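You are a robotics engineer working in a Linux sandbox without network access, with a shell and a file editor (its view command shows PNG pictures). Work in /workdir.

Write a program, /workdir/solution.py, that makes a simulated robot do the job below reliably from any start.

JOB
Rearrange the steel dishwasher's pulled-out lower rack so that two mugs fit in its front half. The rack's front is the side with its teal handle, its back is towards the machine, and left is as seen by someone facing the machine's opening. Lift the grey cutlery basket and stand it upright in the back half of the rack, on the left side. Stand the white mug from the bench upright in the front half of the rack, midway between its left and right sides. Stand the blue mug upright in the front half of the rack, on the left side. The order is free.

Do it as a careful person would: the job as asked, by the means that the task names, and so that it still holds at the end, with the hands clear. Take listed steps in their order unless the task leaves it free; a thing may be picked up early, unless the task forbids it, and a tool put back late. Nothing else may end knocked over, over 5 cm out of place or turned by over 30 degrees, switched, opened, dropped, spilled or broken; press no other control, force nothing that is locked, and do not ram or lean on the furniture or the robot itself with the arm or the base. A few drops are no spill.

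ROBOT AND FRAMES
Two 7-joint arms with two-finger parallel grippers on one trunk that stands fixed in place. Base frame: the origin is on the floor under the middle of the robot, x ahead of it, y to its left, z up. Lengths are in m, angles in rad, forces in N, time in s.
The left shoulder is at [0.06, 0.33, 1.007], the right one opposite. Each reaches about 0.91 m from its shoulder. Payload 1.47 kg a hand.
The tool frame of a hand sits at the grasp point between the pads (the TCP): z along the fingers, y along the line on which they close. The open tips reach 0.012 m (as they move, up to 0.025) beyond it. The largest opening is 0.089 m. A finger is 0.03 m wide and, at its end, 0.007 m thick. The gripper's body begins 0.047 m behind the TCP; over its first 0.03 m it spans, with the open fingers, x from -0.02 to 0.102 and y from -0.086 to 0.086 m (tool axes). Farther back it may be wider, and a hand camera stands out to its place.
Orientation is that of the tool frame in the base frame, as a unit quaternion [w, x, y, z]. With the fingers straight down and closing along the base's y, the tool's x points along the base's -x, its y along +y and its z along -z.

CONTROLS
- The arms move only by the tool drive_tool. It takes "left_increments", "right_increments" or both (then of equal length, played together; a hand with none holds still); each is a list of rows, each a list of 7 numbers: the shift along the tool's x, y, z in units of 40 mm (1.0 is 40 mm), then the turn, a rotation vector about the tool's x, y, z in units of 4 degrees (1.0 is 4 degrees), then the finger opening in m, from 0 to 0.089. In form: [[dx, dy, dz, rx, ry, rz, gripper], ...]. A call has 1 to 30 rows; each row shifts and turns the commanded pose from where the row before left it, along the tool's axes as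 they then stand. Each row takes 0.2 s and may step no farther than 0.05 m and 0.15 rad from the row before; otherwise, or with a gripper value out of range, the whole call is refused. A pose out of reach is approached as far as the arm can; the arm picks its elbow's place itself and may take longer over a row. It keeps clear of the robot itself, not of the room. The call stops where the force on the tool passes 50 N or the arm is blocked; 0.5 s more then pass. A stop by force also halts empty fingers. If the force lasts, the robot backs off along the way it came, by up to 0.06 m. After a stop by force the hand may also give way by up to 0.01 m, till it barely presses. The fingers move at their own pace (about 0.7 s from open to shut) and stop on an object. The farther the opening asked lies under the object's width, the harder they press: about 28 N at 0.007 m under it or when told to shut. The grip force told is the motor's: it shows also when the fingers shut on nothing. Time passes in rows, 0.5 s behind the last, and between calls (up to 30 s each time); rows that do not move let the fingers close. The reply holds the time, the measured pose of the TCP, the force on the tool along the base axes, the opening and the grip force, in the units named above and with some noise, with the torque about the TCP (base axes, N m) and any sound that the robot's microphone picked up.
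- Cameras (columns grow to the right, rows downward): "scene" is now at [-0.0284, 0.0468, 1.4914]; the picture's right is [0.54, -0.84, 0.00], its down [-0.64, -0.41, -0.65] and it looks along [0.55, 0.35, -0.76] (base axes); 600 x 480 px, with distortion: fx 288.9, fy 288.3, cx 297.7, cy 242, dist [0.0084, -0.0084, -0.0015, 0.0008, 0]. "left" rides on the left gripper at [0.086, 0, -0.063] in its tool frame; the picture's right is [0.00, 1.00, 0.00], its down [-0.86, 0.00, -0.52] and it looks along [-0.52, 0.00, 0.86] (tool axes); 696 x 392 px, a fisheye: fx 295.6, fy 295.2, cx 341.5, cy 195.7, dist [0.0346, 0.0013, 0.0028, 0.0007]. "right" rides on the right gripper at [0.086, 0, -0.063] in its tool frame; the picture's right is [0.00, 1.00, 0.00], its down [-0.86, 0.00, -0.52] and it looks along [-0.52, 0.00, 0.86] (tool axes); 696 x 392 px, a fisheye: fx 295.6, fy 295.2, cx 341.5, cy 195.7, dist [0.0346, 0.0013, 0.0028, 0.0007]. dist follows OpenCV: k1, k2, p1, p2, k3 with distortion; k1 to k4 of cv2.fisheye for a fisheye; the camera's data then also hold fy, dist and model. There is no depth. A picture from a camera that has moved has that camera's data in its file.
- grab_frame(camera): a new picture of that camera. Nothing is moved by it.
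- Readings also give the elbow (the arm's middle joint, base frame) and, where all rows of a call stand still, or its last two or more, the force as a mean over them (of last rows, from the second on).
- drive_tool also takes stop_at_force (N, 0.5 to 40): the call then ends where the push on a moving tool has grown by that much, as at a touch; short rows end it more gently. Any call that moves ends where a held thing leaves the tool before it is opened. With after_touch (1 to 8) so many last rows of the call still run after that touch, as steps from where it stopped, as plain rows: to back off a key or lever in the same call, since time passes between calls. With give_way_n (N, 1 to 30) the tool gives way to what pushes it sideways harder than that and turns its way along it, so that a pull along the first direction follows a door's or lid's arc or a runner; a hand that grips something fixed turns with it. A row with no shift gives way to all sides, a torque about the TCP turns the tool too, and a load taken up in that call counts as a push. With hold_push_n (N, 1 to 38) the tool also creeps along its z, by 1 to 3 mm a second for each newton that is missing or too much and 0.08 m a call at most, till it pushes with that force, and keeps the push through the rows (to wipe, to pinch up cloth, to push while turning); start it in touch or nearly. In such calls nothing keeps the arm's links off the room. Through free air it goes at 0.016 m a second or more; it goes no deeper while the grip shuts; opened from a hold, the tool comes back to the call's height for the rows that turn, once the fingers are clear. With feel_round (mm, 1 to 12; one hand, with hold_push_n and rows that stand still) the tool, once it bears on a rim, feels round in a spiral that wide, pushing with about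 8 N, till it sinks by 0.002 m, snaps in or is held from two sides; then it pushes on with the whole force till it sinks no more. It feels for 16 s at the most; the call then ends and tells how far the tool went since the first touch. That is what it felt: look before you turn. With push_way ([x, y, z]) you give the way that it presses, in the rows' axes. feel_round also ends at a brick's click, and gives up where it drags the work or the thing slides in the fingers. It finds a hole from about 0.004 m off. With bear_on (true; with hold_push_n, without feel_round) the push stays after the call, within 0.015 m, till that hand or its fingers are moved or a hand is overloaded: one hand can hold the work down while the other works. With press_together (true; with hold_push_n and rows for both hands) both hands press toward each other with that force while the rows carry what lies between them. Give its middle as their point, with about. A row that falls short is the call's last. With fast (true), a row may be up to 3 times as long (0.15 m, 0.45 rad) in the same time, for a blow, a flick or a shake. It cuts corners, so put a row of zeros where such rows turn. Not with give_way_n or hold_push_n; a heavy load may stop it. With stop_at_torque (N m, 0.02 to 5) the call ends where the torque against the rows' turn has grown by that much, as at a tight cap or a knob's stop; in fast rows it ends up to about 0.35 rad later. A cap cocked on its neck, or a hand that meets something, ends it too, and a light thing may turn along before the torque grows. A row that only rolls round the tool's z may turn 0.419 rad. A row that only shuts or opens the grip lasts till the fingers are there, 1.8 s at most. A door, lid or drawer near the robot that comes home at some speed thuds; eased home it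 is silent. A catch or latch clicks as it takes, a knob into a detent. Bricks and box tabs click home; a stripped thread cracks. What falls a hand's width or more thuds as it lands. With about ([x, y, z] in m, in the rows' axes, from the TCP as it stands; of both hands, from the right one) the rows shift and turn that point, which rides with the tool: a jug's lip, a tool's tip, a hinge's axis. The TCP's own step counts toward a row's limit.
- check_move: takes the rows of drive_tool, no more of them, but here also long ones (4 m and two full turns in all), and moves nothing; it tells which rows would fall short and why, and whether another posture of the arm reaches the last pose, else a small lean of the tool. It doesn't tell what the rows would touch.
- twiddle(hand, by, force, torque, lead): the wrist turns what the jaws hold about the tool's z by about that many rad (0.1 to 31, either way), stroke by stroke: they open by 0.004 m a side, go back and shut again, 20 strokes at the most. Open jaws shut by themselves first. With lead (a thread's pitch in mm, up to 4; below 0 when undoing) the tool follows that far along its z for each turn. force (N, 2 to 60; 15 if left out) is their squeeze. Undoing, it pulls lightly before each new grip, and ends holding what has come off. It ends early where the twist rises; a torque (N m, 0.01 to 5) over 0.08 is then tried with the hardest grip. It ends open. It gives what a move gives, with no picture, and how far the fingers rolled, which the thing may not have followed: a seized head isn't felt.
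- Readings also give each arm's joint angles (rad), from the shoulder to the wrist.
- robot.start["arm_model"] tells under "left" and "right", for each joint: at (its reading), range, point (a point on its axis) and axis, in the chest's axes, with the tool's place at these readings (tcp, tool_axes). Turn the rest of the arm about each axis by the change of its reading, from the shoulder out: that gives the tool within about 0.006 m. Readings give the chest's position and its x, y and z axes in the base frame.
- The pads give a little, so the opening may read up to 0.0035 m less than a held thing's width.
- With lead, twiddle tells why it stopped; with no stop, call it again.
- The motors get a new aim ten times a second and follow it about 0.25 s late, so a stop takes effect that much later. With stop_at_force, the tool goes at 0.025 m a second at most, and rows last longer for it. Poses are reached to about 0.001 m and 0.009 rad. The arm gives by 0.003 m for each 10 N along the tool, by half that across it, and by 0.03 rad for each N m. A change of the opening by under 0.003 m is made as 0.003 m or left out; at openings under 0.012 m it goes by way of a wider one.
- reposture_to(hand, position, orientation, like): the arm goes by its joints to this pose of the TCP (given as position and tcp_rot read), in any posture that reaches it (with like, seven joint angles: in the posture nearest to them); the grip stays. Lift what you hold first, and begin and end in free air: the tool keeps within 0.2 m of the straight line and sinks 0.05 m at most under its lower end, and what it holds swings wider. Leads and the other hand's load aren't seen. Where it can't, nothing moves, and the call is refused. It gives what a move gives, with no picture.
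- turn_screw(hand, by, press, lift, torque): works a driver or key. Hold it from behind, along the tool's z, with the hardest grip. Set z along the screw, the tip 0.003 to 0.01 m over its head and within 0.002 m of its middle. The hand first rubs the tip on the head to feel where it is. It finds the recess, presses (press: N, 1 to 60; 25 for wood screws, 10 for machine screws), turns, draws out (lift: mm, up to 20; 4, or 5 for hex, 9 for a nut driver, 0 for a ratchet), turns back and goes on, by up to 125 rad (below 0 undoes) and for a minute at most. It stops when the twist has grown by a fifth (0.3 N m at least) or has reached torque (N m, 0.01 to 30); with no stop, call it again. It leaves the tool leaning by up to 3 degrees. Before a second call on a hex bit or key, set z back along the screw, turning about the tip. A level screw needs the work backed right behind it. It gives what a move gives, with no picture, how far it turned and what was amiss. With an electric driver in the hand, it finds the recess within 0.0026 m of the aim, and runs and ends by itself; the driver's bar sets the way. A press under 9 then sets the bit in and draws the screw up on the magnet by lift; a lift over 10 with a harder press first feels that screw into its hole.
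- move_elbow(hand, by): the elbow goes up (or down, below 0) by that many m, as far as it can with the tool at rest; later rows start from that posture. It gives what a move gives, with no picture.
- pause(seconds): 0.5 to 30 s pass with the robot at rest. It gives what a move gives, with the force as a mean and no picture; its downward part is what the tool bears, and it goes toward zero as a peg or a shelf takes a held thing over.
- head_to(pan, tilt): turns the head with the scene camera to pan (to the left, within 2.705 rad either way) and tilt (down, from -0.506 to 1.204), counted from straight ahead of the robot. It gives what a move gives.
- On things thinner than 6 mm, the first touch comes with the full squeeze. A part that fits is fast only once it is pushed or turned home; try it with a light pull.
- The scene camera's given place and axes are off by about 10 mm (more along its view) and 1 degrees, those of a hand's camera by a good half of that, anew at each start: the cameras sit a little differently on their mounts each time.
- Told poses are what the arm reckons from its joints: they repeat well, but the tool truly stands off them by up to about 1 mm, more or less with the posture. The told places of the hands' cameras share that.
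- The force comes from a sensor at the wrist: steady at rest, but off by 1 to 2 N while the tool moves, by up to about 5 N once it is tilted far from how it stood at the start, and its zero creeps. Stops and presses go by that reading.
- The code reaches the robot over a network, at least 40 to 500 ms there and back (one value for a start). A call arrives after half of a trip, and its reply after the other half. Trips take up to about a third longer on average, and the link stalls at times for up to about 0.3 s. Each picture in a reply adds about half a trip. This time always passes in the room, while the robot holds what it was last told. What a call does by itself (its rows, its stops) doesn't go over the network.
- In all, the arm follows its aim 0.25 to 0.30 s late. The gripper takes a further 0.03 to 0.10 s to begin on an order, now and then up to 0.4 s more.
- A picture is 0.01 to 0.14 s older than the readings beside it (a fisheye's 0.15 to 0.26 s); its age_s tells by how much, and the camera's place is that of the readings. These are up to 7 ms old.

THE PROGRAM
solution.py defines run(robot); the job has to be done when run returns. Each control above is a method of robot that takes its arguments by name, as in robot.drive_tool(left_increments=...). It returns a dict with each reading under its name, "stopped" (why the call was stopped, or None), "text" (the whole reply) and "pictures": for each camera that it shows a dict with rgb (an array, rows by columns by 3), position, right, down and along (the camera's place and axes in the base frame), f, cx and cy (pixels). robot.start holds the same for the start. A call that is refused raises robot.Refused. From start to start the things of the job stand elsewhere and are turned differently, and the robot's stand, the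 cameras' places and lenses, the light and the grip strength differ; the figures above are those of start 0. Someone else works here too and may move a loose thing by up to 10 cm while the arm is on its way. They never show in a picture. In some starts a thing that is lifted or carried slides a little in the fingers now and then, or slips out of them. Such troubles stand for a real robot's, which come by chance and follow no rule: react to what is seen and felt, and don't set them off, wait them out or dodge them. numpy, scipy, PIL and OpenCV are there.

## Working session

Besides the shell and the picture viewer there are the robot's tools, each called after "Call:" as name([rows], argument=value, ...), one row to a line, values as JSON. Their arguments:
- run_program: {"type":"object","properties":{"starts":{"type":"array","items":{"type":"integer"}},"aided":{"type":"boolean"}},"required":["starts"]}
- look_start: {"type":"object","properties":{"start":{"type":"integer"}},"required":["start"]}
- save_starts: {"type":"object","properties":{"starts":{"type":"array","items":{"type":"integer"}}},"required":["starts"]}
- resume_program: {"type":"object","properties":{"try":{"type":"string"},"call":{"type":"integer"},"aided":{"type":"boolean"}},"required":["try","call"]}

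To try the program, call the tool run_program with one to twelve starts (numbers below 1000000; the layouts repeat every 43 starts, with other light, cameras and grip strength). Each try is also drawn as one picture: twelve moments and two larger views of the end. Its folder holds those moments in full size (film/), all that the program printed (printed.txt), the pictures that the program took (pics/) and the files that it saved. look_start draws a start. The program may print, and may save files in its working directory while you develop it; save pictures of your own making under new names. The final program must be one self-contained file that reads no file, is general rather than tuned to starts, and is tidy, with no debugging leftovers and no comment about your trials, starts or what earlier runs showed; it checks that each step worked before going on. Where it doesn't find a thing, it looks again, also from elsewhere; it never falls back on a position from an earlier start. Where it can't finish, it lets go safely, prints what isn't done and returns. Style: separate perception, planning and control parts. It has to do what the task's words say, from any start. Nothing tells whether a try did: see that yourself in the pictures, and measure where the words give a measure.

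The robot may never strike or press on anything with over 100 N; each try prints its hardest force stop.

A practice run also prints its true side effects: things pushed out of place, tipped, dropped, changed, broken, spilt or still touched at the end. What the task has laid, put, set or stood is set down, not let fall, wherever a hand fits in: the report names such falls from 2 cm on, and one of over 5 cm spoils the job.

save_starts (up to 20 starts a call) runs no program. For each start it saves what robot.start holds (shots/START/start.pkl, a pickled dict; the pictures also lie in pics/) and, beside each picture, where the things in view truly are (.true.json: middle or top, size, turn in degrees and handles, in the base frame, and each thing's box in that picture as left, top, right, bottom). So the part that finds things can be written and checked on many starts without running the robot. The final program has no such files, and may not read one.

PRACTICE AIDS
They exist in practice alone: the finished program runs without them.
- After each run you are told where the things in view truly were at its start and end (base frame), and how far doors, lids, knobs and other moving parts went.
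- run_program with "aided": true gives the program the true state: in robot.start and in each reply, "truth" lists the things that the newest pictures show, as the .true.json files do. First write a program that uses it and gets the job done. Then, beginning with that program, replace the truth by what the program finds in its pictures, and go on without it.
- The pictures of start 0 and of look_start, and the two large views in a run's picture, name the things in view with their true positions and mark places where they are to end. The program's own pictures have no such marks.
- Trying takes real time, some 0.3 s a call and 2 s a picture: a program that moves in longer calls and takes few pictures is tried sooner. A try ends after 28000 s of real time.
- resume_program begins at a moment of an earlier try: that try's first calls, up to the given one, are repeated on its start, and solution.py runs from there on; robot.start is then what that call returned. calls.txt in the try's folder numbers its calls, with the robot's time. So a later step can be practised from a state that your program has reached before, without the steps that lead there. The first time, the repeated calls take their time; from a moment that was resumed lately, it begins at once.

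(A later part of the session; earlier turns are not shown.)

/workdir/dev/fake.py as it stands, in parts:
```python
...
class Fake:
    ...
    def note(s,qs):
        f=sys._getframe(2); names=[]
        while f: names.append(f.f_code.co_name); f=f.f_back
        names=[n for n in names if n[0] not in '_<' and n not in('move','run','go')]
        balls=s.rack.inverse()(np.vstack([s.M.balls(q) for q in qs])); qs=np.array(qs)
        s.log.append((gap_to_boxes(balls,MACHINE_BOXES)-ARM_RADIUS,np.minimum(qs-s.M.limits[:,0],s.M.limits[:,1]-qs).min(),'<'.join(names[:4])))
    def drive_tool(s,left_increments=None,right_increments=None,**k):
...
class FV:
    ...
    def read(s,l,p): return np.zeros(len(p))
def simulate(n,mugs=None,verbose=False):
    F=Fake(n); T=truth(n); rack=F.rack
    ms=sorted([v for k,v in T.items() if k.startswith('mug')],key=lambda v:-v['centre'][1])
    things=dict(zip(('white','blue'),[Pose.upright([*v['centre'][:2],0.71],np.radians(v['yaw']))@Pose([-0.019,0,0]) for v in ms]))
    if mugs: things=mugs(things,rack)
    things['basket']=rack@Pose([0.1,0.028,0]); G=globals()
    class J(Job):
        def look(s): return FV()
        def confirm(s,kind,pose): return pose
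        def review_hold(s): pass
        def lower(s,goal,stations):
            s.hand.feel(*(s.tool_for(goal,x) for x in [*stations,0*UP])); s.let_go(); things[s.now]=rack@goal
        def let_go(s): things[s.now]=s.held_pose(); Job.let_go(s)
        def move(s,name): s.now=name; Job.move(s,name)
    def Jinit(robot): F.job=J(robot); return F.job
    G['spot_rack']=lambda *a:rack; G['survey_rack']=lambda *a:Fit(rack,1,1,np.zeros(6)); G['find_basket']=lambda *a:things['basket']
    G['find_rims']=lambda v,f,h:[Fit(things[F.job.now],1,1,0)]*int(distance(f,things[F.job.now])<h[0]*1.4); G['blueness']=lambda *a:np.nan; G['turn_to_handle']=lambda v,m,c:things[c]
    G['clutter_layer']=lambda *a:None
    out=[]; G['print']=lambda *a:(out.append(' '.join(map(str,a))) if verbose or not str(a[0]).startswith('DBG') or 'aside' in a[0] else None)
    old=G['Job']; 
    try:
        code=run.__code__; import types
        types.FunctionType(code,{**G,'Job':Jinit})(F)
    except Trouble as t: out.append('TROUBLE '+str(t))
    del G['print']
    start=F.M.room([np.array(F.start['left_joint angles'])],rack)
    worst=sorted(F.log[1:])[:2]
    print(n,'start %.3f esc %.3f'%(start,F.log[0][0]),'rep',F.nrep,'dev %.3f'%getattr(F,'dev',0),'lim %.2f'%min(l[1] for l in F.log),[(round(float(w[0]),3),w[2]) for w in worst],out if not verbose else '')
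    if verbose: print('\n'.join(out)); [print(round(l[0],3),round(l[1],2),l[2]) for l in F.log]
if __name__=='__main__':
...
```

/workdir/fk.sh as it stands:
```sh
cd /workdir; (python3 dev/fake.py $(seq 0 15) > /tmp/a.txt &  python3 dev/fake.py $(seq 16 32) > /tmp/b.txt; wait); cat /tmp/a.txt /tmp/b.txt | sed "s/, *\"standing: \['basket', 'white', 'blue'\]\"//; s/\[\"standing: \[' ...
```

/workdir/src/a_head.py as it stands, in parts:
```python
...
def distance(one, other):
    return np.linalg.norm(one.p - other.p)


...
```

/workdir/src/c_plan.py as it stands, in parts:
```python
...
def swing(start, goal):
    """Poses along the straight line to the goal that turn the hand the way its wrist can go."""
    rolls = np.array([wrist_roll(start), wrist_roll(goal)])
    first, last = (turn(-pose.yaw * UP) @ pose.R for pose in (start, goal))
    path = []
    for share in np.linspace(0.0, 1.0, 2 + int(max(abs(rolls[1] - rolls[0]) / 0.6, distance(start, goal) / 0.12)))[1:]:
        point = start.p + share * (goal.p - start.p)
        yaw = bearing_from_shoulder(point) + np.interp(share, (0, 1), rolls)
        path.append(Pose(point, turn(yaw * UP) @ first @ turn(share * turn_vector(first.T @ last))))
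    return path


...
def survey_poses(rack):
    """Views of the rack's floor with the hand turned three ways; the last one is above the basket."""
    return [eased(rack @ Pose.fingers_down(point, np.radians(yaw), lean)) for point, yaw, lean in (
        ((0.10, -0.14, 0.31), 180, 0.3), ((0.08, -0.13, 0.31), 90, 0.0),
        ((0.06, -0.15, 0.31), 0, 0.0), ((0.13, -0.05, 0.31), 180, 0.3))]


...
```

```bash
cd /workdir; python3 - <<'E'
s=open('src/c_plan.py').read()
s=s.replace('''        ((0.10, -0.14, 0.31), 180, 0.3), ((0.08, -0.13, 0.31), 90, 0.0),
        ((0.06, -0.15, 0.31), 0, 0.0), ((0.13, -0.05, 0.31), 180, 0.3))]''','''        ((0.11, -0.16, 0.31), 0, 0.0), ((0.12, -0.15, 0.31), 90, 0.0),
        ((0.12, -0.15, 0.31), 180, 0.35), ((0.15, -0.04, 0.31), 180, 0.4))]''')
s=s.replace("distance(start, goal) / 0.12","distance(start, goal) / 0.05")
open('src/c_plan.py','w').write(s)
s=open('dev/fake.py').read()
s=s.replace("'<'.join(names[:4])))","'<'.join(names[:4]),qs[-1].round(2)))").replace("round(l[1],2),l[2])","round(l[1],2),l[2],l[3])")
open('dev/fake.py','w').write(s)
E
python3 dev/fake.py 24 | grep -v "^DBG room" | sed -n 12,34p;  bash fk.sh | grep -v 'ok$'; cat /tmp/a.txt /tmp/b.txt | awk '{print $1,$7,$11,$12,$13}' | tr '\n' ';' | sed 's/<simulate//g; s/travel<look_down_from/look/g'
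```

```text
0.066 0.99 set_opening<take<move_basket<simulate [-0.96  0.65  0.09  0.94 -0.21  1.59  1.99]
0.067 1.01 move_basket<simulate [-0.93  0.33  0.12  1.16 -0.2   1.69  2.04]
0.035 1.05 move_basket<simulate [-1.14 -0.21 -0.05  1.82 -0.17  1.51  1.7 ]
0.038 1.07 feel<lower<move_basket<simulate [-1.15 -0.23 -0.06  2.09 -0.18  1.26  1.73]
0.049 1.07 set_opening<let_go<let_go<lower [-1.15 -0.23 -0.06  2.09 -0.18  1.26  1.73]
0.046 1.1 rise<move_basket<simulate [-1.04 -0.12  0.11  1.77 -0.15  1.51  1.96]
0.082 0.92 travel<check_basket<check<simulate [-0.91  0.14  0.26  1.45 -0.53  1.91  2.13]
0.092 0.91 travel<look_down_from<locate_mug<move_mug [-0.39 -0.18  0.83  1.76 -0.23  1.67  1.99]
0.173 0.92 travel<look_down_from<inspect_mug<locate_mug [-0.61 -0.09  0.59  2.   -0.3   1.43  2.14]
0.173 0.94 rise<travel<take<move_mug [-0.62 -0.09  0.59  1.74 -0.3   1.67  2.06]
0.167 0.59 travel<take<move_mug<simulate [-0.66 -0.21  0.35  2.57  0.1   0.77  1.56]
0.149 0.53 feel<take<move_mug<simulate [-0.68 -0.01  0.37  2.63  0.01  0.52  1.63]
0.149 0.53 set_opening<take<move_mug<simulate [-0.68 -0.01  0.37  2.63  0.01  0.52  1.63]
0.162 0.55 move_mug<simulate [-0.68 -0.41  0.29  2.09  0.11  1.44  1.52]
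0.072 0.85 move_mug<simulate [-0.97  0.48  0.19  1.07 -0.09  1.6   2.08]
0.074 0.93 move_mug<simulate [-0.94  0.5   0.2   1.22 -0.09  1.43  2.13]
0.076 0.9 feel<lower<move_mug<simulate [-0.94  0.53  0.19  1.46 -0.11  1.16  2.14]
0.076 0.91 set_opening<let_go<let_go<lower [-0.94  0.53  0.19  1.46 -0.11  1.16  2.14]
0.076 0.91 rise<move_mug<simulate [-0.91  0.52  0.2   0.96 -0.1   1.62  2.13]
0.087 0.86 travel<look_down_from<inspect_mug<check_mug [-0.91  0.27  0.33  1.34 -0.43  1.33  1.02]
0.101 1.1 travel<look_down_from<locate_mug<move_mug [-0.53 -0.21  0.94  1.76 -0.2   1.66  1.96]
0.22 0.72 travel<look_down_from<inspect_mug<locate_mug [-0.38  0.27  1.22  1.76 -0.56  1.57  2.34]
0.264 0.75 rise<travel<take<move_mug [-0.31  0.28  1.21  1.49 -0.56  1.82  2.26]
0 start 0.002 esc 0.002 rep 2 dev 0.001 lim 0.04 [(0.04, 'travel<find_rack'), (0.04, 'travel<find_rack')] ['TROUBLE the arm has no room beside the machine']
17 start -0.010 esc -0.010 rep 2 dev 0.001 lim 0.59 [(0.011, 'travel<find_rack'), (0.015, 'travel<find_rack')] ['DBG aside [0. 0. 0.] -60.00000000000001 -0.020943951023931952']
29 start -0.012 esc -0.012 rep 3 dev 0.001 lim 0.45 [(0.015, 'move_basket'), (0.018, 'move_basket')] ['DBG aside [0. 0. 0.] -30.00000000000001 -0.010471975511965976']
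30 start -0.003 esc -0.003 rep 2 dev 0.001 lim -0.01 [(0.021, 'travel<find_rack'), (0.027, 'travel<find_rack')] ['TROUBLE the arm has no room beside the machine']
0 2 0.04 [(0.04, 'travel<find_rack'),;1 3 0.39 [(0.014, 'move_basket'),;2 5 0.42 [(0.013, 'move_basket'),;3 2 0.49 [(0.029, 'set_opening<let_go<let_go<lower'),;4 2 0.55 [(0.015, 'move_basket'),;5 3 0.50 [(0.016, 'move_basket'),;6 3 0.45 [(0.015, 'move_basket'),;7 0 0.65 [(0.035, 'move_basket'),;8 1 0.41 [(0.031, 'move_basket'),;9 7 0.07 [(0.018, 'reposture<make_room<move_basket'),;10 1 0.58 [(0.024, 'move_basket'),;11 2 0.42 [(0.016, 'move_basket'),;12 3 0.52 [(0.034, 'move_basket'),;13 5 0.45 [(0.013, 'move_basket'),;14 2 0.53 [(0.035, 'travel<take<move_basket'),;15 4 0.51 [(0.013, 'move_basket'),;16 3 0.58 [(0.013, 'move_basket'),;17 2 0.59 [(0.011, 'travel<find_rack'),;18 9 0.38 [(0.013, 'move_basket'),;19 0 0.25 [(0.07, 'move_basket'),;20 4 0.55 [(0.013, 'move_basket'),;21 1 0.50 [(0.032, 'set_opening<let_go<let_go<lower'),;22 1 0.59 [(0.005, 'travel<find_rack'),;23 4 0.37 [(0.013, 'move_basket'),;24 0 0.53 [(0.035, 'move_basket'),;25 3 0.54 [(0.014, 'move_basket'),;26 4 0.55 [(0.014, 'move_basket'),;27 4 0.54 [(0.014, 'move_basket'),;28 5 0.52 [(0.018, 'reposture<make_room<move_basket'),;29 3 0.45 [(0.015, 'move_basket'),;30 2 -0.01 [(0.021, 'travel<find_rack'),;31 3 0.12 [(0.072, 'move_basket'),;32 3 0.54 [(0.024, 'move_basket'),;
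```

```bash
cd /workdir && ls && cat mk.sh && wc -l src/*.py dev/*.py && cat src/a_head.py
```

```text
dev
fk.sh
mk.sh
pics
runs
shots
solution.py
src
start0
v
#!/bin/bash
cd /workdir; if [ "$1" = final ]; then cat src/*.py > solution.py; else cat src/*.py dev/aid.py $@ > solution.py; fi; python3 -c "import ast;ast.parse(open('solution.py').read())"; wc -l solution.py
  237 src/a_head.py
  319 src/b_perc.py
  259 src/c_plan.py
   82 src/d_ctrl.py
  279 src/e_job.py
   58 dev/aid.py
   44 dev/base.py
   59 dev/cam.py
   27 dev/e1.py
   22 dev/e2.py
   22 dev/e3.py
   28 dev/e4.py
   58 dev/e5.py
   14 dev/e6.py
   62 dev/fake.py
   26 dev/kin.py
   23 dev/load.py
   15 dev/mont.py
   20 dev/summ.py
    9 dev/t1.py
   12 dev/t10.py
   20 dev/t11.py
   30 dev/t12.py
   18 dev/t13.py
   24 dev/t2.py
   33 dev/t3.py
   53 dev/t4.py
   36 dev/t5.py
   19 dev/t6.py
   20 dev/t7.py
    7 dev/t8.py
    5 dev/t9.py
 1940 total
"""Moves the cutlery basket to the back of the dishwasher's lower rack and stands two mugs in front.

The left hand does the work and all the close looking; the right one is parked out of its way.
The parts below are: geometry, shapes of the things, perception, planning, control and the job.
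"""
from copy import copy
from dataclasses import dataclass
from itertools import product

import cv2
import numpy as np
from scipy.ndimage import gaussian_filter1d, maximum_filter
from scipy.optimize import least_squares
from scipy.spatial.transform import Rotation


class Trouble(Exception):
    """A step did not work out; the message says how."""


# ======================================================================================
# Geometry
# ======================================================================================

UP = np.array([0.0, 0.0, 1.0])


def unit(vectors):
    return vectors / (np.linalg.norm(vectors, axis=-1, keepdims=True) + 1e-12)


def wrap(angle):
    return (angle + np.pi) % (2 * np.pi) - np.pi


def turn(rotation_vector):
    return Rotation.from_rotvec(rotation_vector).as_matrix()


def turn_vector(matrix):
    return Rotation.from_matrix(matrix).as_rotvec()


class Pose:
    """A place p with axes R. Calling it takes points from its own frame to its parent's."""

    def __init__(self, p=(0.0, 0.0, 0.0), R=None):
        self.p = np.array(p, float)
        self.R = np.eye(3) if R is None else np.array(R, float)

    @staticmethod
    def upright(p, yaw=0.0):
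        return Pose(p, turn(yaw * UP))

    @staticmethod
    def fingers_down(p, yaw, lean=0.0):
        """A tool pose with its camera toward yaw; lean tips the fingers that way."""
        return Pose(p, turn(yaw * UP) @ np.diag([1.0, -1.0, -1.0]) @ turn([0.0, lean, 0.0]))

    def __call__(self, points):
        return np.asarray(points, float) @ self.R.T + self.p

    def __matmul__(self, other):
        return Pose(self(other.p), self.R @ other.R)

    def inverse(self):
        return Pose(-self.p @ self.R, self.R.T)

    def shifted(self, shift):
        """Shifted along the parent's axes."""
        return Pose(self.p + shift, self.R)

    def nudged(self, change):
        """Shifted by change[:3] along, and turned by change[3:] about, its own axes."""
        return self @ Pose(change[:3], turn(change[3:]))

    @property
    def yaw(self):
        return np.arctan2(self.R[1, 0], self.R[0, 0])

    @property
    def tilt(self):
        return np.arccos(np.clip(self.R[2, 2], -1.0, 1.0))


def distance(one, other):
    return np.linalg.norm(one.p - other.p)


def in_steps(start, path, shift, spin):
    """Poses along the path from the start on, no more than this shift and this spin apart."""
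    for goal in path:
        whole = turn_vector(start.R.T @ goal.R)
        count = 1 + int(max(distance(start, goal) / shift, np.linalg.norm(whole) / spin))
        for share in np.arange(1, count + 1) / count:
            yield Pose(start.p + share * (goal.p - start.p), start.R @ turn(share * whole))
        start = goal


def along_segments(segments, spacing):
    """Points along straight segments, and the direction at each."""
    points, directions = [], []
    for start, end in np.array(segments, float):
        count = max(2, int(round(np.linalg.norm(end - start) / spacing)) + 1)
        points.append(np.linspace(start, end, count))
        directions.append(np.tile(unit(end - start), (count, 1)))
    return np.vstack(points), np.vstack(directions)


def circle(radius, height, count=36):
    angles = np.linspace(0.0, 2 * np.pi, count, endpoint=False)
    return np.c_[radius * np.cos(angles), radius * np.sin(angles), np.full(count, height)]


def box_skin(low, high, spacing=0.012):
    """Points all over the faces of a box."""
    axes = [np.linspace(a, b, max(2, int((b - a) / spacing) + 2)) for a, b in zip(low, high)]
    grid = np.stack(np.meshgrid(*axes), -1).reshape(-1, 3)
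    return grid[(np.isclose(grid, low) | np.isclose(grid, high)).any(axis=1)]


def gap_to_boxes(points, boxes):
    """The least distance from any point to any box (low, high); below 0 if one lies inside."""
    gap = np.inf
    for low, high in boxes:
        beyond = np.maximum(low - points, points - high)
        distance = np.linalg.norm(np.maximum(beyond, 0.0), axis=1) + np.minimum(beyond.max(axis=1), 0.0)
        gap = min(gap, distance.min(initial=np.inf))
    return gap


# ======================================================================================
# Shapes of the things
# ======================================================================================

@dataclass
class Lines:
    """Thin strokes by which a thing is known in a picture."""
    points: np.ndarray
    along: np.ndarray
    width: float
    may_be_dark: bool = False


# The rack's frame lies in the middle of its floor: x toward its front, y to the right as seen
# by someone facing the machine, z up.
RACK_HEIGHT = 0.837
BENCH_Z = -0.127
DOOR_Z = -0.054
TINE_ROWS_X = (-0.146, -0.0553, 0.0553, 0.146)
TINE_HEIGHT = 0.07
CROSS_WIRES_X = TINE_ROWS_X + (-0.2145, -0.185, -0.015, 0.015, 0.185, 0.2145)
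LONG_WIRES_Y = (-0.235, -0.195, -0.078, 0.0, 0.109, 0.195, 0.235)
RAILS_Z = (0.0715, 0.131)
RACK_SIDE = 0.2565
RACK_END = 0.254
RACK_WIRES = Lines(*along_segments(
    [((x, -0.22, -0.002), (x, 0.22, -0.002)) for x in CROSS_WIRES_X]
    + [((-0.2, y, -0.002), (0.2, y, -0.002)) for y in LONG_WIRES_Y]
    + [((-0.19, y, z), (0.19, y, z)) for y in (-RACK_SIDE, RACK_SIDE) for z in RAILS_Z], 0.015),
    width=0.0035, may_be_dark=True)
RACK_GRIP = along_segments([((0.26, -0.07, 0.185), (0.26, 0.07, 0.185))], 0.01)[0]


def rack_skin():
    """Points on what stands up from the rack's floor, and on the door's side beneath it."""
    outline = [(RACK_END, -0.21), (RACK_END, 0.21), (0.21, RACK_SIDE), (-RACK_END, RACK_SIDE),
               (-RACK_END, -RACK_SIDE), (0.21, -RACK_SIDE), (RACK_END, -0.21)]
    walls = [((*a, z), (*b, z)) for a, b in zip(outline, outline[1:]) for z in (0.03, 0.1, *RAILS_Z)]
    tines = [((x, y, 0.0), (x, y - 0.014, TINE_HEIGHT))
             for x in TINE_ROWS_X for y in 0.218 - 0.0302 * np.arange(15)]
    door = [((-0.22, y, z), (0.4, y, z)) for y in (-0.3, 0.3) for z in (-0.06, -0.035)]
    wheels = [((-0.22, y, 0.0), (0.22, y, 0.0)) for y in (-0.275, 0.275)]
    return np.vstack([along_segments(walls + tines + door + wheels, 0.008)[0],
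                      box_skin((0.25, -0.085, 0.16), (0.272, 0.085, 0.205))])


RACK_SKIN = rack_skin()
# The machine's inside, near wall and top, in the frame of the rack as it stands pulled out.
MACHINE_BOXES = [(np.array([-0.9, -0.3, -0.9]), np.array([-0.255, 0.3, 0.6])),
                 (np.array([-0.9, -0.305, -0.9]), np.array([-0.22, -0.265, 0.6])),
                 (np.array([-0.9, -0.325, 0.585]), np.array([-0.198, 0.325, 0.625]))]

# The basket's frame lies in the middle of its foot, with x along its handle. Two slots across
# its underside take a pair of tine rows.
LID_Z = 0.129
BASKET_HANDLE_Z = 0.212
BASKET_BARS = Lines(*along_segments(
    [((x, side * 0.022, LID_Z), (x, side * 0.073, LID_Z))
     for x in np.linspace(-0.098, 0.098, 14) for side in (-1, 1)]
    + [((-0.09, y, LID_Z), (0.09, y, LID_Z)) for y in (-0.047, 0.047)], 0.015), width=0.004)
BASKET_HANDLE = Lines(*along_segments(
    [((-0.108, 0.0, BASKET_HANDLE_Z), (0.108, 0.0, BASKET_HANDLE_Z))], 0.004), width=0.019)
BASKET_BODY_SKIN = box_skin((-0.114, -0.09, 0.0), (0.114, 0.09, LID_Z + 0.003))
BASKET_HANDLE_SKIN = box_skin((-0.114, -0.01, 0.19), (0.114, 0.01, 0.219))

# A mug's frame lies in the middle of its foot, with x toward its handle.
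MUG_RADIUS = 0.039
MUG_HEIGHT = 0.095
MUG_WALL_RADIUS = 0.0353
MUG_RIM = Lines(circle(0.037, MUG_HEIGHT, 48), np.cross(UP, circle(1.0, 0.0, 48)), width=0.0045)
MUG_HANDLE_TOP = np.array([[0.045, 0, 0.084], [0.051, 0, 0.085], [0.057, 0, 0.083],
                           [0.063, 0, 0.079], [0.069, 0, 0.072]])
MUG_HANDLE_BOX = (np.array([MUG_RADIUS, -0.007, 0.02]), np.array([0.078, 0.007, 0.087]))
MUG_BODY_SKIN = np.vstack([circle(MUG_RADIUS, z) for z in np.linspace(0.0, MUG_HEIGHT, 8)])
MUG_SKIN = np.vstack([MUG_BODY_SKIN, box_skin(*MUG_HANDLE_BOX)])

# The arm and its hand.
SHOULDER = np.array([0.06, 0.33, 1.007])
WRIST_BEHIND_TOOL = 0.247
WRIST_OFFSET = 0.076
ARM_RADIUS = 0.048
ARM_REACH = (0.152, 0.628)
FULL_OPENING = 0.089
CAMERA_IN_TOOL = np.array([0.086, 0.0, -0.063])


def finger_boxes(opening):
    """Boxes round the two fingers and their links, in the tool's frame."""
    tip = 0.025 - 0.013 * (opening / FULL_OPENING) ** 2
    boxes = []
    for half_width, thickness, back, front in ((0.015, 0.012, tip - 0.035, tip),
                                               (0.02, 0.025, -0.047, tip - 0.035),
                                               (0.02, 0.042, -0.08, -0.047)):
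        for side in (-1, 1):
            inner, outer = sorted((side * opening / 2, side * (opening / 2 + thickness)))
            boxes.append((np.array([-half_width, inner, back]), np.array([half_width, outer, front])))
    return boxes


def hand_boxes(opening):
    """The fingers, the camera and the gripper's body."""
    return finger_boxes(opening) + [(np.array([-0.02, -0.04, -0.1]), np.array([0.102, 0.04, -0.047])),
                                    (np.array([-0.042, -0.06, -0.3]), np.array([0.05, 0.06, -0.075]))]
```

```bash
cd /workdir && cat src/b_perc.py
```

```text
# ======================================================================================
# Perception
# ======================================================================================

class View:
    """A picture with its camera. `mount` corrects where the camera sits on the hand."""

    def __init__(self, picture, mount=np.zeros(6)):
        axes = np.array([picture["right"], picture["down"], picture["along"]], float).T
        self.told = Pose(picture["position"], Rotation.from_matrix(axes).as_matrix())
        self.pose = self.told.nudged(mount)
        self.focal = np.array([picture["f"], picture.get("fy", picture["f"])])
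        self.centre = np.array([picture["cx"], picture["cy"]])
        self.distortion = np.array(picture.get("dist", np.zeros(5)), float)
        self.fisheye = picture.get("model") == "fisheye"
        rgb = cv2.GaussianBlur(np.asarray(picture["rgb"], np.float32), (0, 0), 0.6)
        red, green, blue = np.moveaxis(rgb, -1, 0)
        level = rgb.max(axis=-1) + 12.0
        self.shade = np.log(rgb.mean(axis=-1) + 15.0)
        self.teal = np.clip((np.minimum(green, blue) - red - 0.7 * abs(green - blue)) / level * 6 - 0.1, 0, 1)
        self.blue = np.clip((blue - np.maximum(red, green)) / level * 5 - 0.7, 0, 1)
        self.colourful = (level - 12.0 - rgb.min(axis=-1)) / level
        self.open = np.zeros(self.shade.shape, np.float32)
        self.open[2:-2, 2:-2] = 1.0
        if self.fisheye:
            rows, columns = np.indices(self.shade.shape)
            self.open *= np.hypot(columns - self.centre[0], rows - self.centre[1]) < 0.475 * rgb.shape[1]

    def project(self, points, pose=None):
        pose = pose or self.pose
        x, y, z = np.moveaxis((points - pose.p) @ pose.R, -1, 0)
        k = self.distortion
        if self.fisheye:
            radius = np.hypot(x, y) + 1e-12
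            angle = np.arctan2(radius, z)
            scale = angle * np.polyval([*k[3::-1], 1.0], angle ** 2) / radius
            flat = np.stack([x * scale, y * scale], -1)
        else:
            x, y = (np.clip(c / np.maximum(z, 1e-6), -1.6, 1.6) for c in (x, y))
            r2 = x * x + y * y
            scale = np.polyval([k[4], k[1], k[0], 1.0], r2)
            flat = np.stack([x * scale + 2 * k[2] * x * y + k[3] * (r2 + 2 * x * x),
                             y * scale + 2 * k[3] * x * y + k[2] * (r2 + 2 * y * y)], -1)
        return flat * self.focal + self.centre

    def read(self, layer, points):
        """The values of a layer of the picture at these points; nan where they are out of sight."""
        pixels = self.project(points).astype(np.float32)
        flat = pixels.reshape(len(pixels), -1, 2)
        values, seen = (cv2.remap(image, flat, None, cv2.INTER_LINEAR) for image in (layer, self.open))
        return np.where(seen > 0.99, values, np.nan).reshape(pixels.shape[:-1])

    def without(self, *clouds):
        """This view with the outlines of these point clouds counted as out of sight."""
        other = copy(self)
        other.open = self.open.copy()
        for cloud in clouds:
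            outline = cv2.convexHull(self.project(cloud).astype(np.int32))
            cv2.fillConvexPoly(other.open, outline, 0.0)
            cv2.polylines(other.open, [outline], True, 0.0, 5)
        return other

    def taken_from(self, pose):
        other = copy(self)
        other.pose = pose
        return other


def hand_view(picture, tool, opening, mount=np.zeros(6)):
    """The view of a hand's camera, less what the fingers hide."""
    return View(picture, mount).without(*(tool(box_skin(*box)) for box in finger_boxes(opening)))


def mean_seen(values, least=1):
    seen = values[~np.isnan(values)]
    return seen.mean() if len(seen) >= least else np.nan


def best_of(choices):
    """The best of (score, choice) pairs."""
    return max(choices, key=lambda choice: choice[0])[1]


def sweep(view, lines, frame, half, layer=None, cap=0.25, step=0.002):
    """Slides the lines over the frame's x and y, by up to `half`, and scores how well they show.

    Returns the local bests as (score, pose), the best first.
    """
    layer = view.shade if layer is None else layer
    gap = 1.15 * lines.width
    span = (np.array(half) / step).astype(int)
    pad = np.ceil((abs(lines.points[:, :2]).max(axis=0) + gap) / step).astype(int) + 1
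    xs, ys = (step * np.arange(-n, n + 1) for n in span + pad)
    total = np.zeros(2 * span + 1, np.float32)

    def window(plane, point):
        i, j = np.round(point[:2] / step).astype(int) + pad
        return plane[i:i + total.shape[0], j:j + total.shape[1]]

    def ridge(plane, point, offset):
        return window(plane, point) - (window(plane, point + offset) + window(plane, point - offset)) / 2

    for z in np.unique(lines.points[:, 2]):
        plane = view.read(layer, frame(np.stack(np.meshgrid(xs, ys, [z], indexing="ij"), -1)[:, :, 0]))
        level = lines.points[:, 2] == z
        for point, along in zip(lines.points[level], lines.along[level]):
            across = ridge(plane, point, gap * np.cross(UP, along))
            if lines.may_be_dark:
                across = np.maximum(across, -0.7 * across)
            evidence = np.clip(across, -cap / 2, cap)
            if layer is view.shade:
                evidence -= np.minimum(abs(ridge(plane, point, gap * along)), cap)
            total += np.nan_to_num(evidence)
    total /= cap * len(lines.points)
    peaks = np.argwhere(total == maximum_filter(total, 7))
    peaks = peaks[np.argsort(-total[tuple(peaks.T)])[:12]]
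    return [(total[tuple(at)], frame @ Pose([*((at - span) * step), 0.0])) for at in peaks]


def trace(view, lines, pose, reach):
    """Looks across each point of the lines for the stroke, up to `reach` to either side.

    Returns which points are in sight and which were found, with the pixel found and the
    direction across the stroke in the picture.
    """
    step, blur = 0.0004, 0.42 * lines.width
    points, along = pose(lines.points), lines.along @ pose.R.T
    across = unit(np.cross(along, points - view.pose.p))
    count, margin = int(reach / step), int(2.5 * blur / step)
    offsets = step * np.arange(-count - margin, count + margin + 1)
    strip = points[:, None] + offsets[:, None] * across[:, None]
    profile = np.mean([view.read(view.shade, strip + t * along[:, None]) for t in (-0.002, 0.0, 0.002)], axis=0)
    seen = ~np.isnan(profile).any(axis=1)
    profile = np.nan_to_num(profile - profile[:, [count + margin]])
    response = -gaussian_filter1d(profile, blur / step, order=2, mode="nearest")[:, margin:-margin] * (blur / step) ** 2
    if lines.may_be_dark:
        response = np.maximum(response, -0.7 * response)
    best = response.argmax(axis=1)
    found = seen & (best > 0) & (best < 2 * count) & (response.max(axis=1) > 0.02)
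    pixels = view.project(strip[np.arange(len(best)), best + margin])
    run = unit(view.project(points + 0.002 * along) - view.project(points))
    return seen, found, pixels, np.c_[-run[:, 1], run[:, 0]]


@dataclass
class Fit:
    pose: Pose
    support: float
    coverage: float
    mount: np.ndarray


def align(views, lines, pose, freedom, pivot=None, reaches=(0.005, 0.003, 0.002), mount_freedom=None):
    """Fits the lines to the pictures, starting from `pose`.

    `freedom` tells how far the thing may be off along and about the axes of `pivot` (by default
    its own). With `mount_freedom`, the camera's seat on the hand is fitted too.
    """
    pivot = pivot or pose
    local = pivot.inverse() @ pose
    scale = np.r_[freedom, np.zeros(6) if mount_freedom is None else mount_freedom]
    free = scale > 0

    def state(x):
        change = np.zeros(12)
        change[free] = x * scale[free]
        cameras = [view.pose if mount_freedom is None else view.told.nudged(change[6:]) for view in views]
        return pivot.nudged(change[:6]) @ local, cameras, change[6:]

    def misses(x, traces):
        """How far, in mm, each stroke found lies from where it is expected."""
        now, cameras, _ = state(x)
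        parts = []
        for view, camera, (_, found, pixels, across) in zip(views, cameras, traces):
            points = now(lines.points[found])
            error = ((view.project(points, camera) - pixels[found]) * across[found]).sum(axis=1)
            parts.append(1000 * error * np.linalg.norm(points - camera.p, axis=1) / view.focal[0])
        return np.concatenate(parts)

    x, cameras = np.zeros(free.sum()), [view.pose for view in views]
    for reach in reaches:
        traces = [trace(view.taken_from(camera), lines, pose, reach) for view, camera in zip(views, cameras)]
        x = least_squares(lambda x: np.r_[misses(x, traces), 0.3 * x], x, loss="cauchy", f_scale=200 * reach + 0.2).x
        pose, cameras, mount = state(x)
    seen = sum(in_sight.sum() for in_sight, *_ in traces)
    hits = (abs(misses(x, traces)) < 1.0).sum()
    return Fit(pose, hits / max(seen, 1), seen / len(views) / len(lines.points), mount)


LEVEL_FREEDOM = (0.01, 0.01, 0.0, 0.0, 0.0, 0.03)


def wire_direction(view):
    """The direction, up to quarter turns, in which most strokes run at the height of the rack."""
    steps = np.arange(-0.35, 0.35, 0.002)
    grid = np.stack(np.meshgrid(steps, steps, [0.0], indexing="ij"), -1)[:, :, 0]
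    centre = [*(view.pose.p + 0.25 * view.pose.R[:, 2])[:2], RACK_HEIGHT]

    def order(yaw):
        plane = view.read(view.shade, Pose.upright(centre, yaw)(grid))
        total = 0.0
        for rows in (plane, plane.T):
            ridges = np.nan_to_num(np.clip(2 * rows[2:-2] - rows[:-4] - rows[4:], -0.4, 0.4))
            total += (ridges.mean(axis=1) ** 2).sum()
        return total

    return max(np.radians(np.arange(0.0, 90.0)), key=order), centre


def grip_evidence(views, rack):
    """How teal the pictures are where the rack's handle would be."""
    shares = [mean_seen(view.read(cv2.dilate(view.teal, np.ones((9, 9))), rack(RACK_GRIP)), 4) for view in views]
    return np.nanmax([0.0, *shares])


def spot_rack(view, other_views=()):
    """The rack's rough pose from a picture that shows a part of its floor, or None."""
    yaw, centre = wire_direction(view)
    choices = []
    for quarter in range(4):
        frame = Pose.upright(centre, yaw + quarter * np.pi / 2)
        for score, pose in sweep(view, RACK_WIRES, frame, (0.36, 0.36), cap=0.15)[:3]:
            choices.append((score * (1.0 + 0.5 * grip_evidence([view, *other_views], pose)), pose))
    fit = align([view], RACK_WIRES, best_of(choices), (0.01, 0.01, 0.006, 0.015, 0.015, 0.03))
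    print('DBG spot', round(fit.support, 2), round(fit.coverage, 2))
    if fit.support < 0.25 or fit.coverage < 0.15:
        return None
    return Pose.upright([*fit.pose.p[:2], RACK_HEIGHT], fit.pose.yaw)


def survey_rack(views, rough):
    """Fits the rack and the camera's seat on the hand to pictures taken with the hand turned differently."""
    peaks = [sweep(view, RACK_WIRES, rough, (0.07, 0.05), cap=0.15) for view in views]
    fits = []
    for _, guess in peaks[0][:3]:
        shifted = []
        for view, choices in zip(views, peaks):
            near = next((pose for _, pose in choices if distance(pose, guess) < 0.028), guess)
            shifted.append(view.taken_from(view.pose.shifted(guess.p - near.p)))
        fits.append(align(shifted, RACK_WIRES, guess, LEVEL_FREEDOM, reaches=(0.007, 0.005, 0.003, 0.002),
                          mount_freedom=(0.006, 0.006, 0.006, 0.01, 0.01, 0.01)))
    print('DBG survey', [round(f.support, 2) for f in fits])
    return max(fits, key=lambda fit: fit.support)


def track_rack(view, rack):
    """The rack's pose now: it rolls along its rails at a light push."""
    guess = best_of(sweep(view, RACK_WIRES, rack, (0.1, 0.0), cap=0.15))
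    fit = align([view], RACK_WIRES, guess, (0.005, 0.0, 0.0, 0.0, 0.0, 0.0))
    print('DBG track', round(fit.support, 2), round(fit.coverage, 2), (rack.inverse() @ fit.pose).p.round(4))
    return fit.pose if fit.support > 0.4 and fit.coverage > 0.1 else rack


def find_basket(view, frame, half, yaws=(0.0,)):
    """The basket's pose within `half` of the frame's origin and turned by about one of `yaws`, or None."""
    rough = best_of([sweep(view, BASKET_HANDLE, frame @ Pose.upright((0, 0, 0), yaw), half, view.teal, cap=0.5)[0]
                     for yaw in yaws])
    lids = view.without(rough(BASKET_HANDLE_SKIN))
    guesses = [pose for _, pose in sweep(lids, BASKET_BARS, rough, (0.024, 0.008), step=0.001)[:3]]
    fits = [align([lids], BASKET_BARS, guess, (0.004, 0.004, 0.006, 0.03, 0.03, 0.08)) for guess in guesses]
    fit = max(fits, key=lambda fit: fit.support)
    teal = mean_seen(view.read(view.teal, fit.pose(BASKET_HANDLE.points)), 10)
    print('DBG basket', [round(f.support, 2) for f in fits], round(fit.coverage, 2), round(teal, 2), (rough.inverse() @ fit.pose).p.round(4))
    return fit.pose if fit.support > 0.5 and fit.coverage > 0.25 and teal > 0.4 else None


SLIDE_FREEDOM = (0.01, 0.001, 0.01, 0.02, 0.15, 0.02)


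def track_held(view, lines, pose, tool):
    """The pose of a held thing, which may have slid and swung between the pads, or None."""
    guesses = [tool.nudged([x, 0, z, 0, swing, 0]) @ tool.inverse() @ pose
               for x, z, swing in [(0, 0, 0), (0, 0.008, 0), (0, 0.016, 0), (0, 0.004, 0.12), (0, 0.004, -0.12)]]
    fits = [align([view], lines, guess, SLIDE_FREEDOM, pivot=tool, reaches=(0.006, 0.004, 0.002)) for guess in guesses]
    fit = max(fits, key=lambda fit: fit.support)
    print('DBG held', [round(f.support, 2) for f in fits], round(fit.coverage, 2))
    return fit.pose if fit.support > 0.5 and fit.coverage > 0.25 else None


def blueness(view, mug):
    """How blue the side of a mug is that faces the camera, its rim's edge included."""
    wall = mug(MUG_BODY_SKIN)
    outward = unit((wall - mug.p) * [1, 1, 0])
    facing = (unit(view.pose.p - wall) * outward).sum(axis=1) > 0.15
    return mean_seen(view.read(view.blue, wall[facing]), 8) if facing.sum() > 8 else np.nan


def find_rims(view, frame, half):
    """Fits of the upright mugs that stand on the frame's plane within `half` of its origin."""
    fits = []
    for score, guess in sweep(view, MUG_RIM, frame, half)[:6]:
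        if score > 0.15 and all(distance(guess, fit.pose) > 1.5 * MUG_RADIUS for fit in fits):
            fit = align([view], MUG_RIM, guess, (0.005, 0.005, 0.0, 0.0, 0.0, 0.0))
            print('DBG rim', fit.pose.p.round(3), round(score, 2), round(fit.support, 2), round(fit.coverage, 2), round(blueness(view, fit.pose), 2))
            if score > 0.35 * fit.coverage and fit.support > 0.5 and fit.coverage > 0.5:
                fits.append(fit)
    return fits


def turn_to_handle(view, mug, colour):
    """The mug's pose with x toward its handle, from a picture taken above it; None if none of this colour shows."""
    bearings = np.radians(np.arange(0.0, 360.0, 2.0))
    poses = [Pose.upright(mug.p, bearing) for bearing in bearings]
    layer = view.blue if colour == "blue" else view.shade - 2 * view.blue
    middle, left, right = (view.read(layer, np.array([pose(MUG_HANDLE_TOP + [0, y, 0]) for pose in poses]))
                           for y in (0.0, 0.012, -0.012))
    contrast = np.nan_to_num(np.clip(middle - np.maximum(left, right), -0.2, 0.5)).mean(axis=1)
    contrast = gaussian_filter1d(contrast, 1.5, mode="wrap")
    print('DBG handle', colour, round(contrast.max(), 2), np.degrees(bearings[contrast.argmax()]))
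    return poses[contrast.argmax()] if contrast.max() > 0.1 else None


def clutter_layer(view):
    """Marks what is not bare, grey bench: edges and colours."""
    smooth = cv2.GaussianBlur(view.shade, (0, 0), 0.8)
    busy = (np.hypot(*np.gradient(smooth)) > 0.035) | (view.colourful > 0.35)
    return cv2.dilate(busy.astype(np.float32), np.ones((7, 7)))
```

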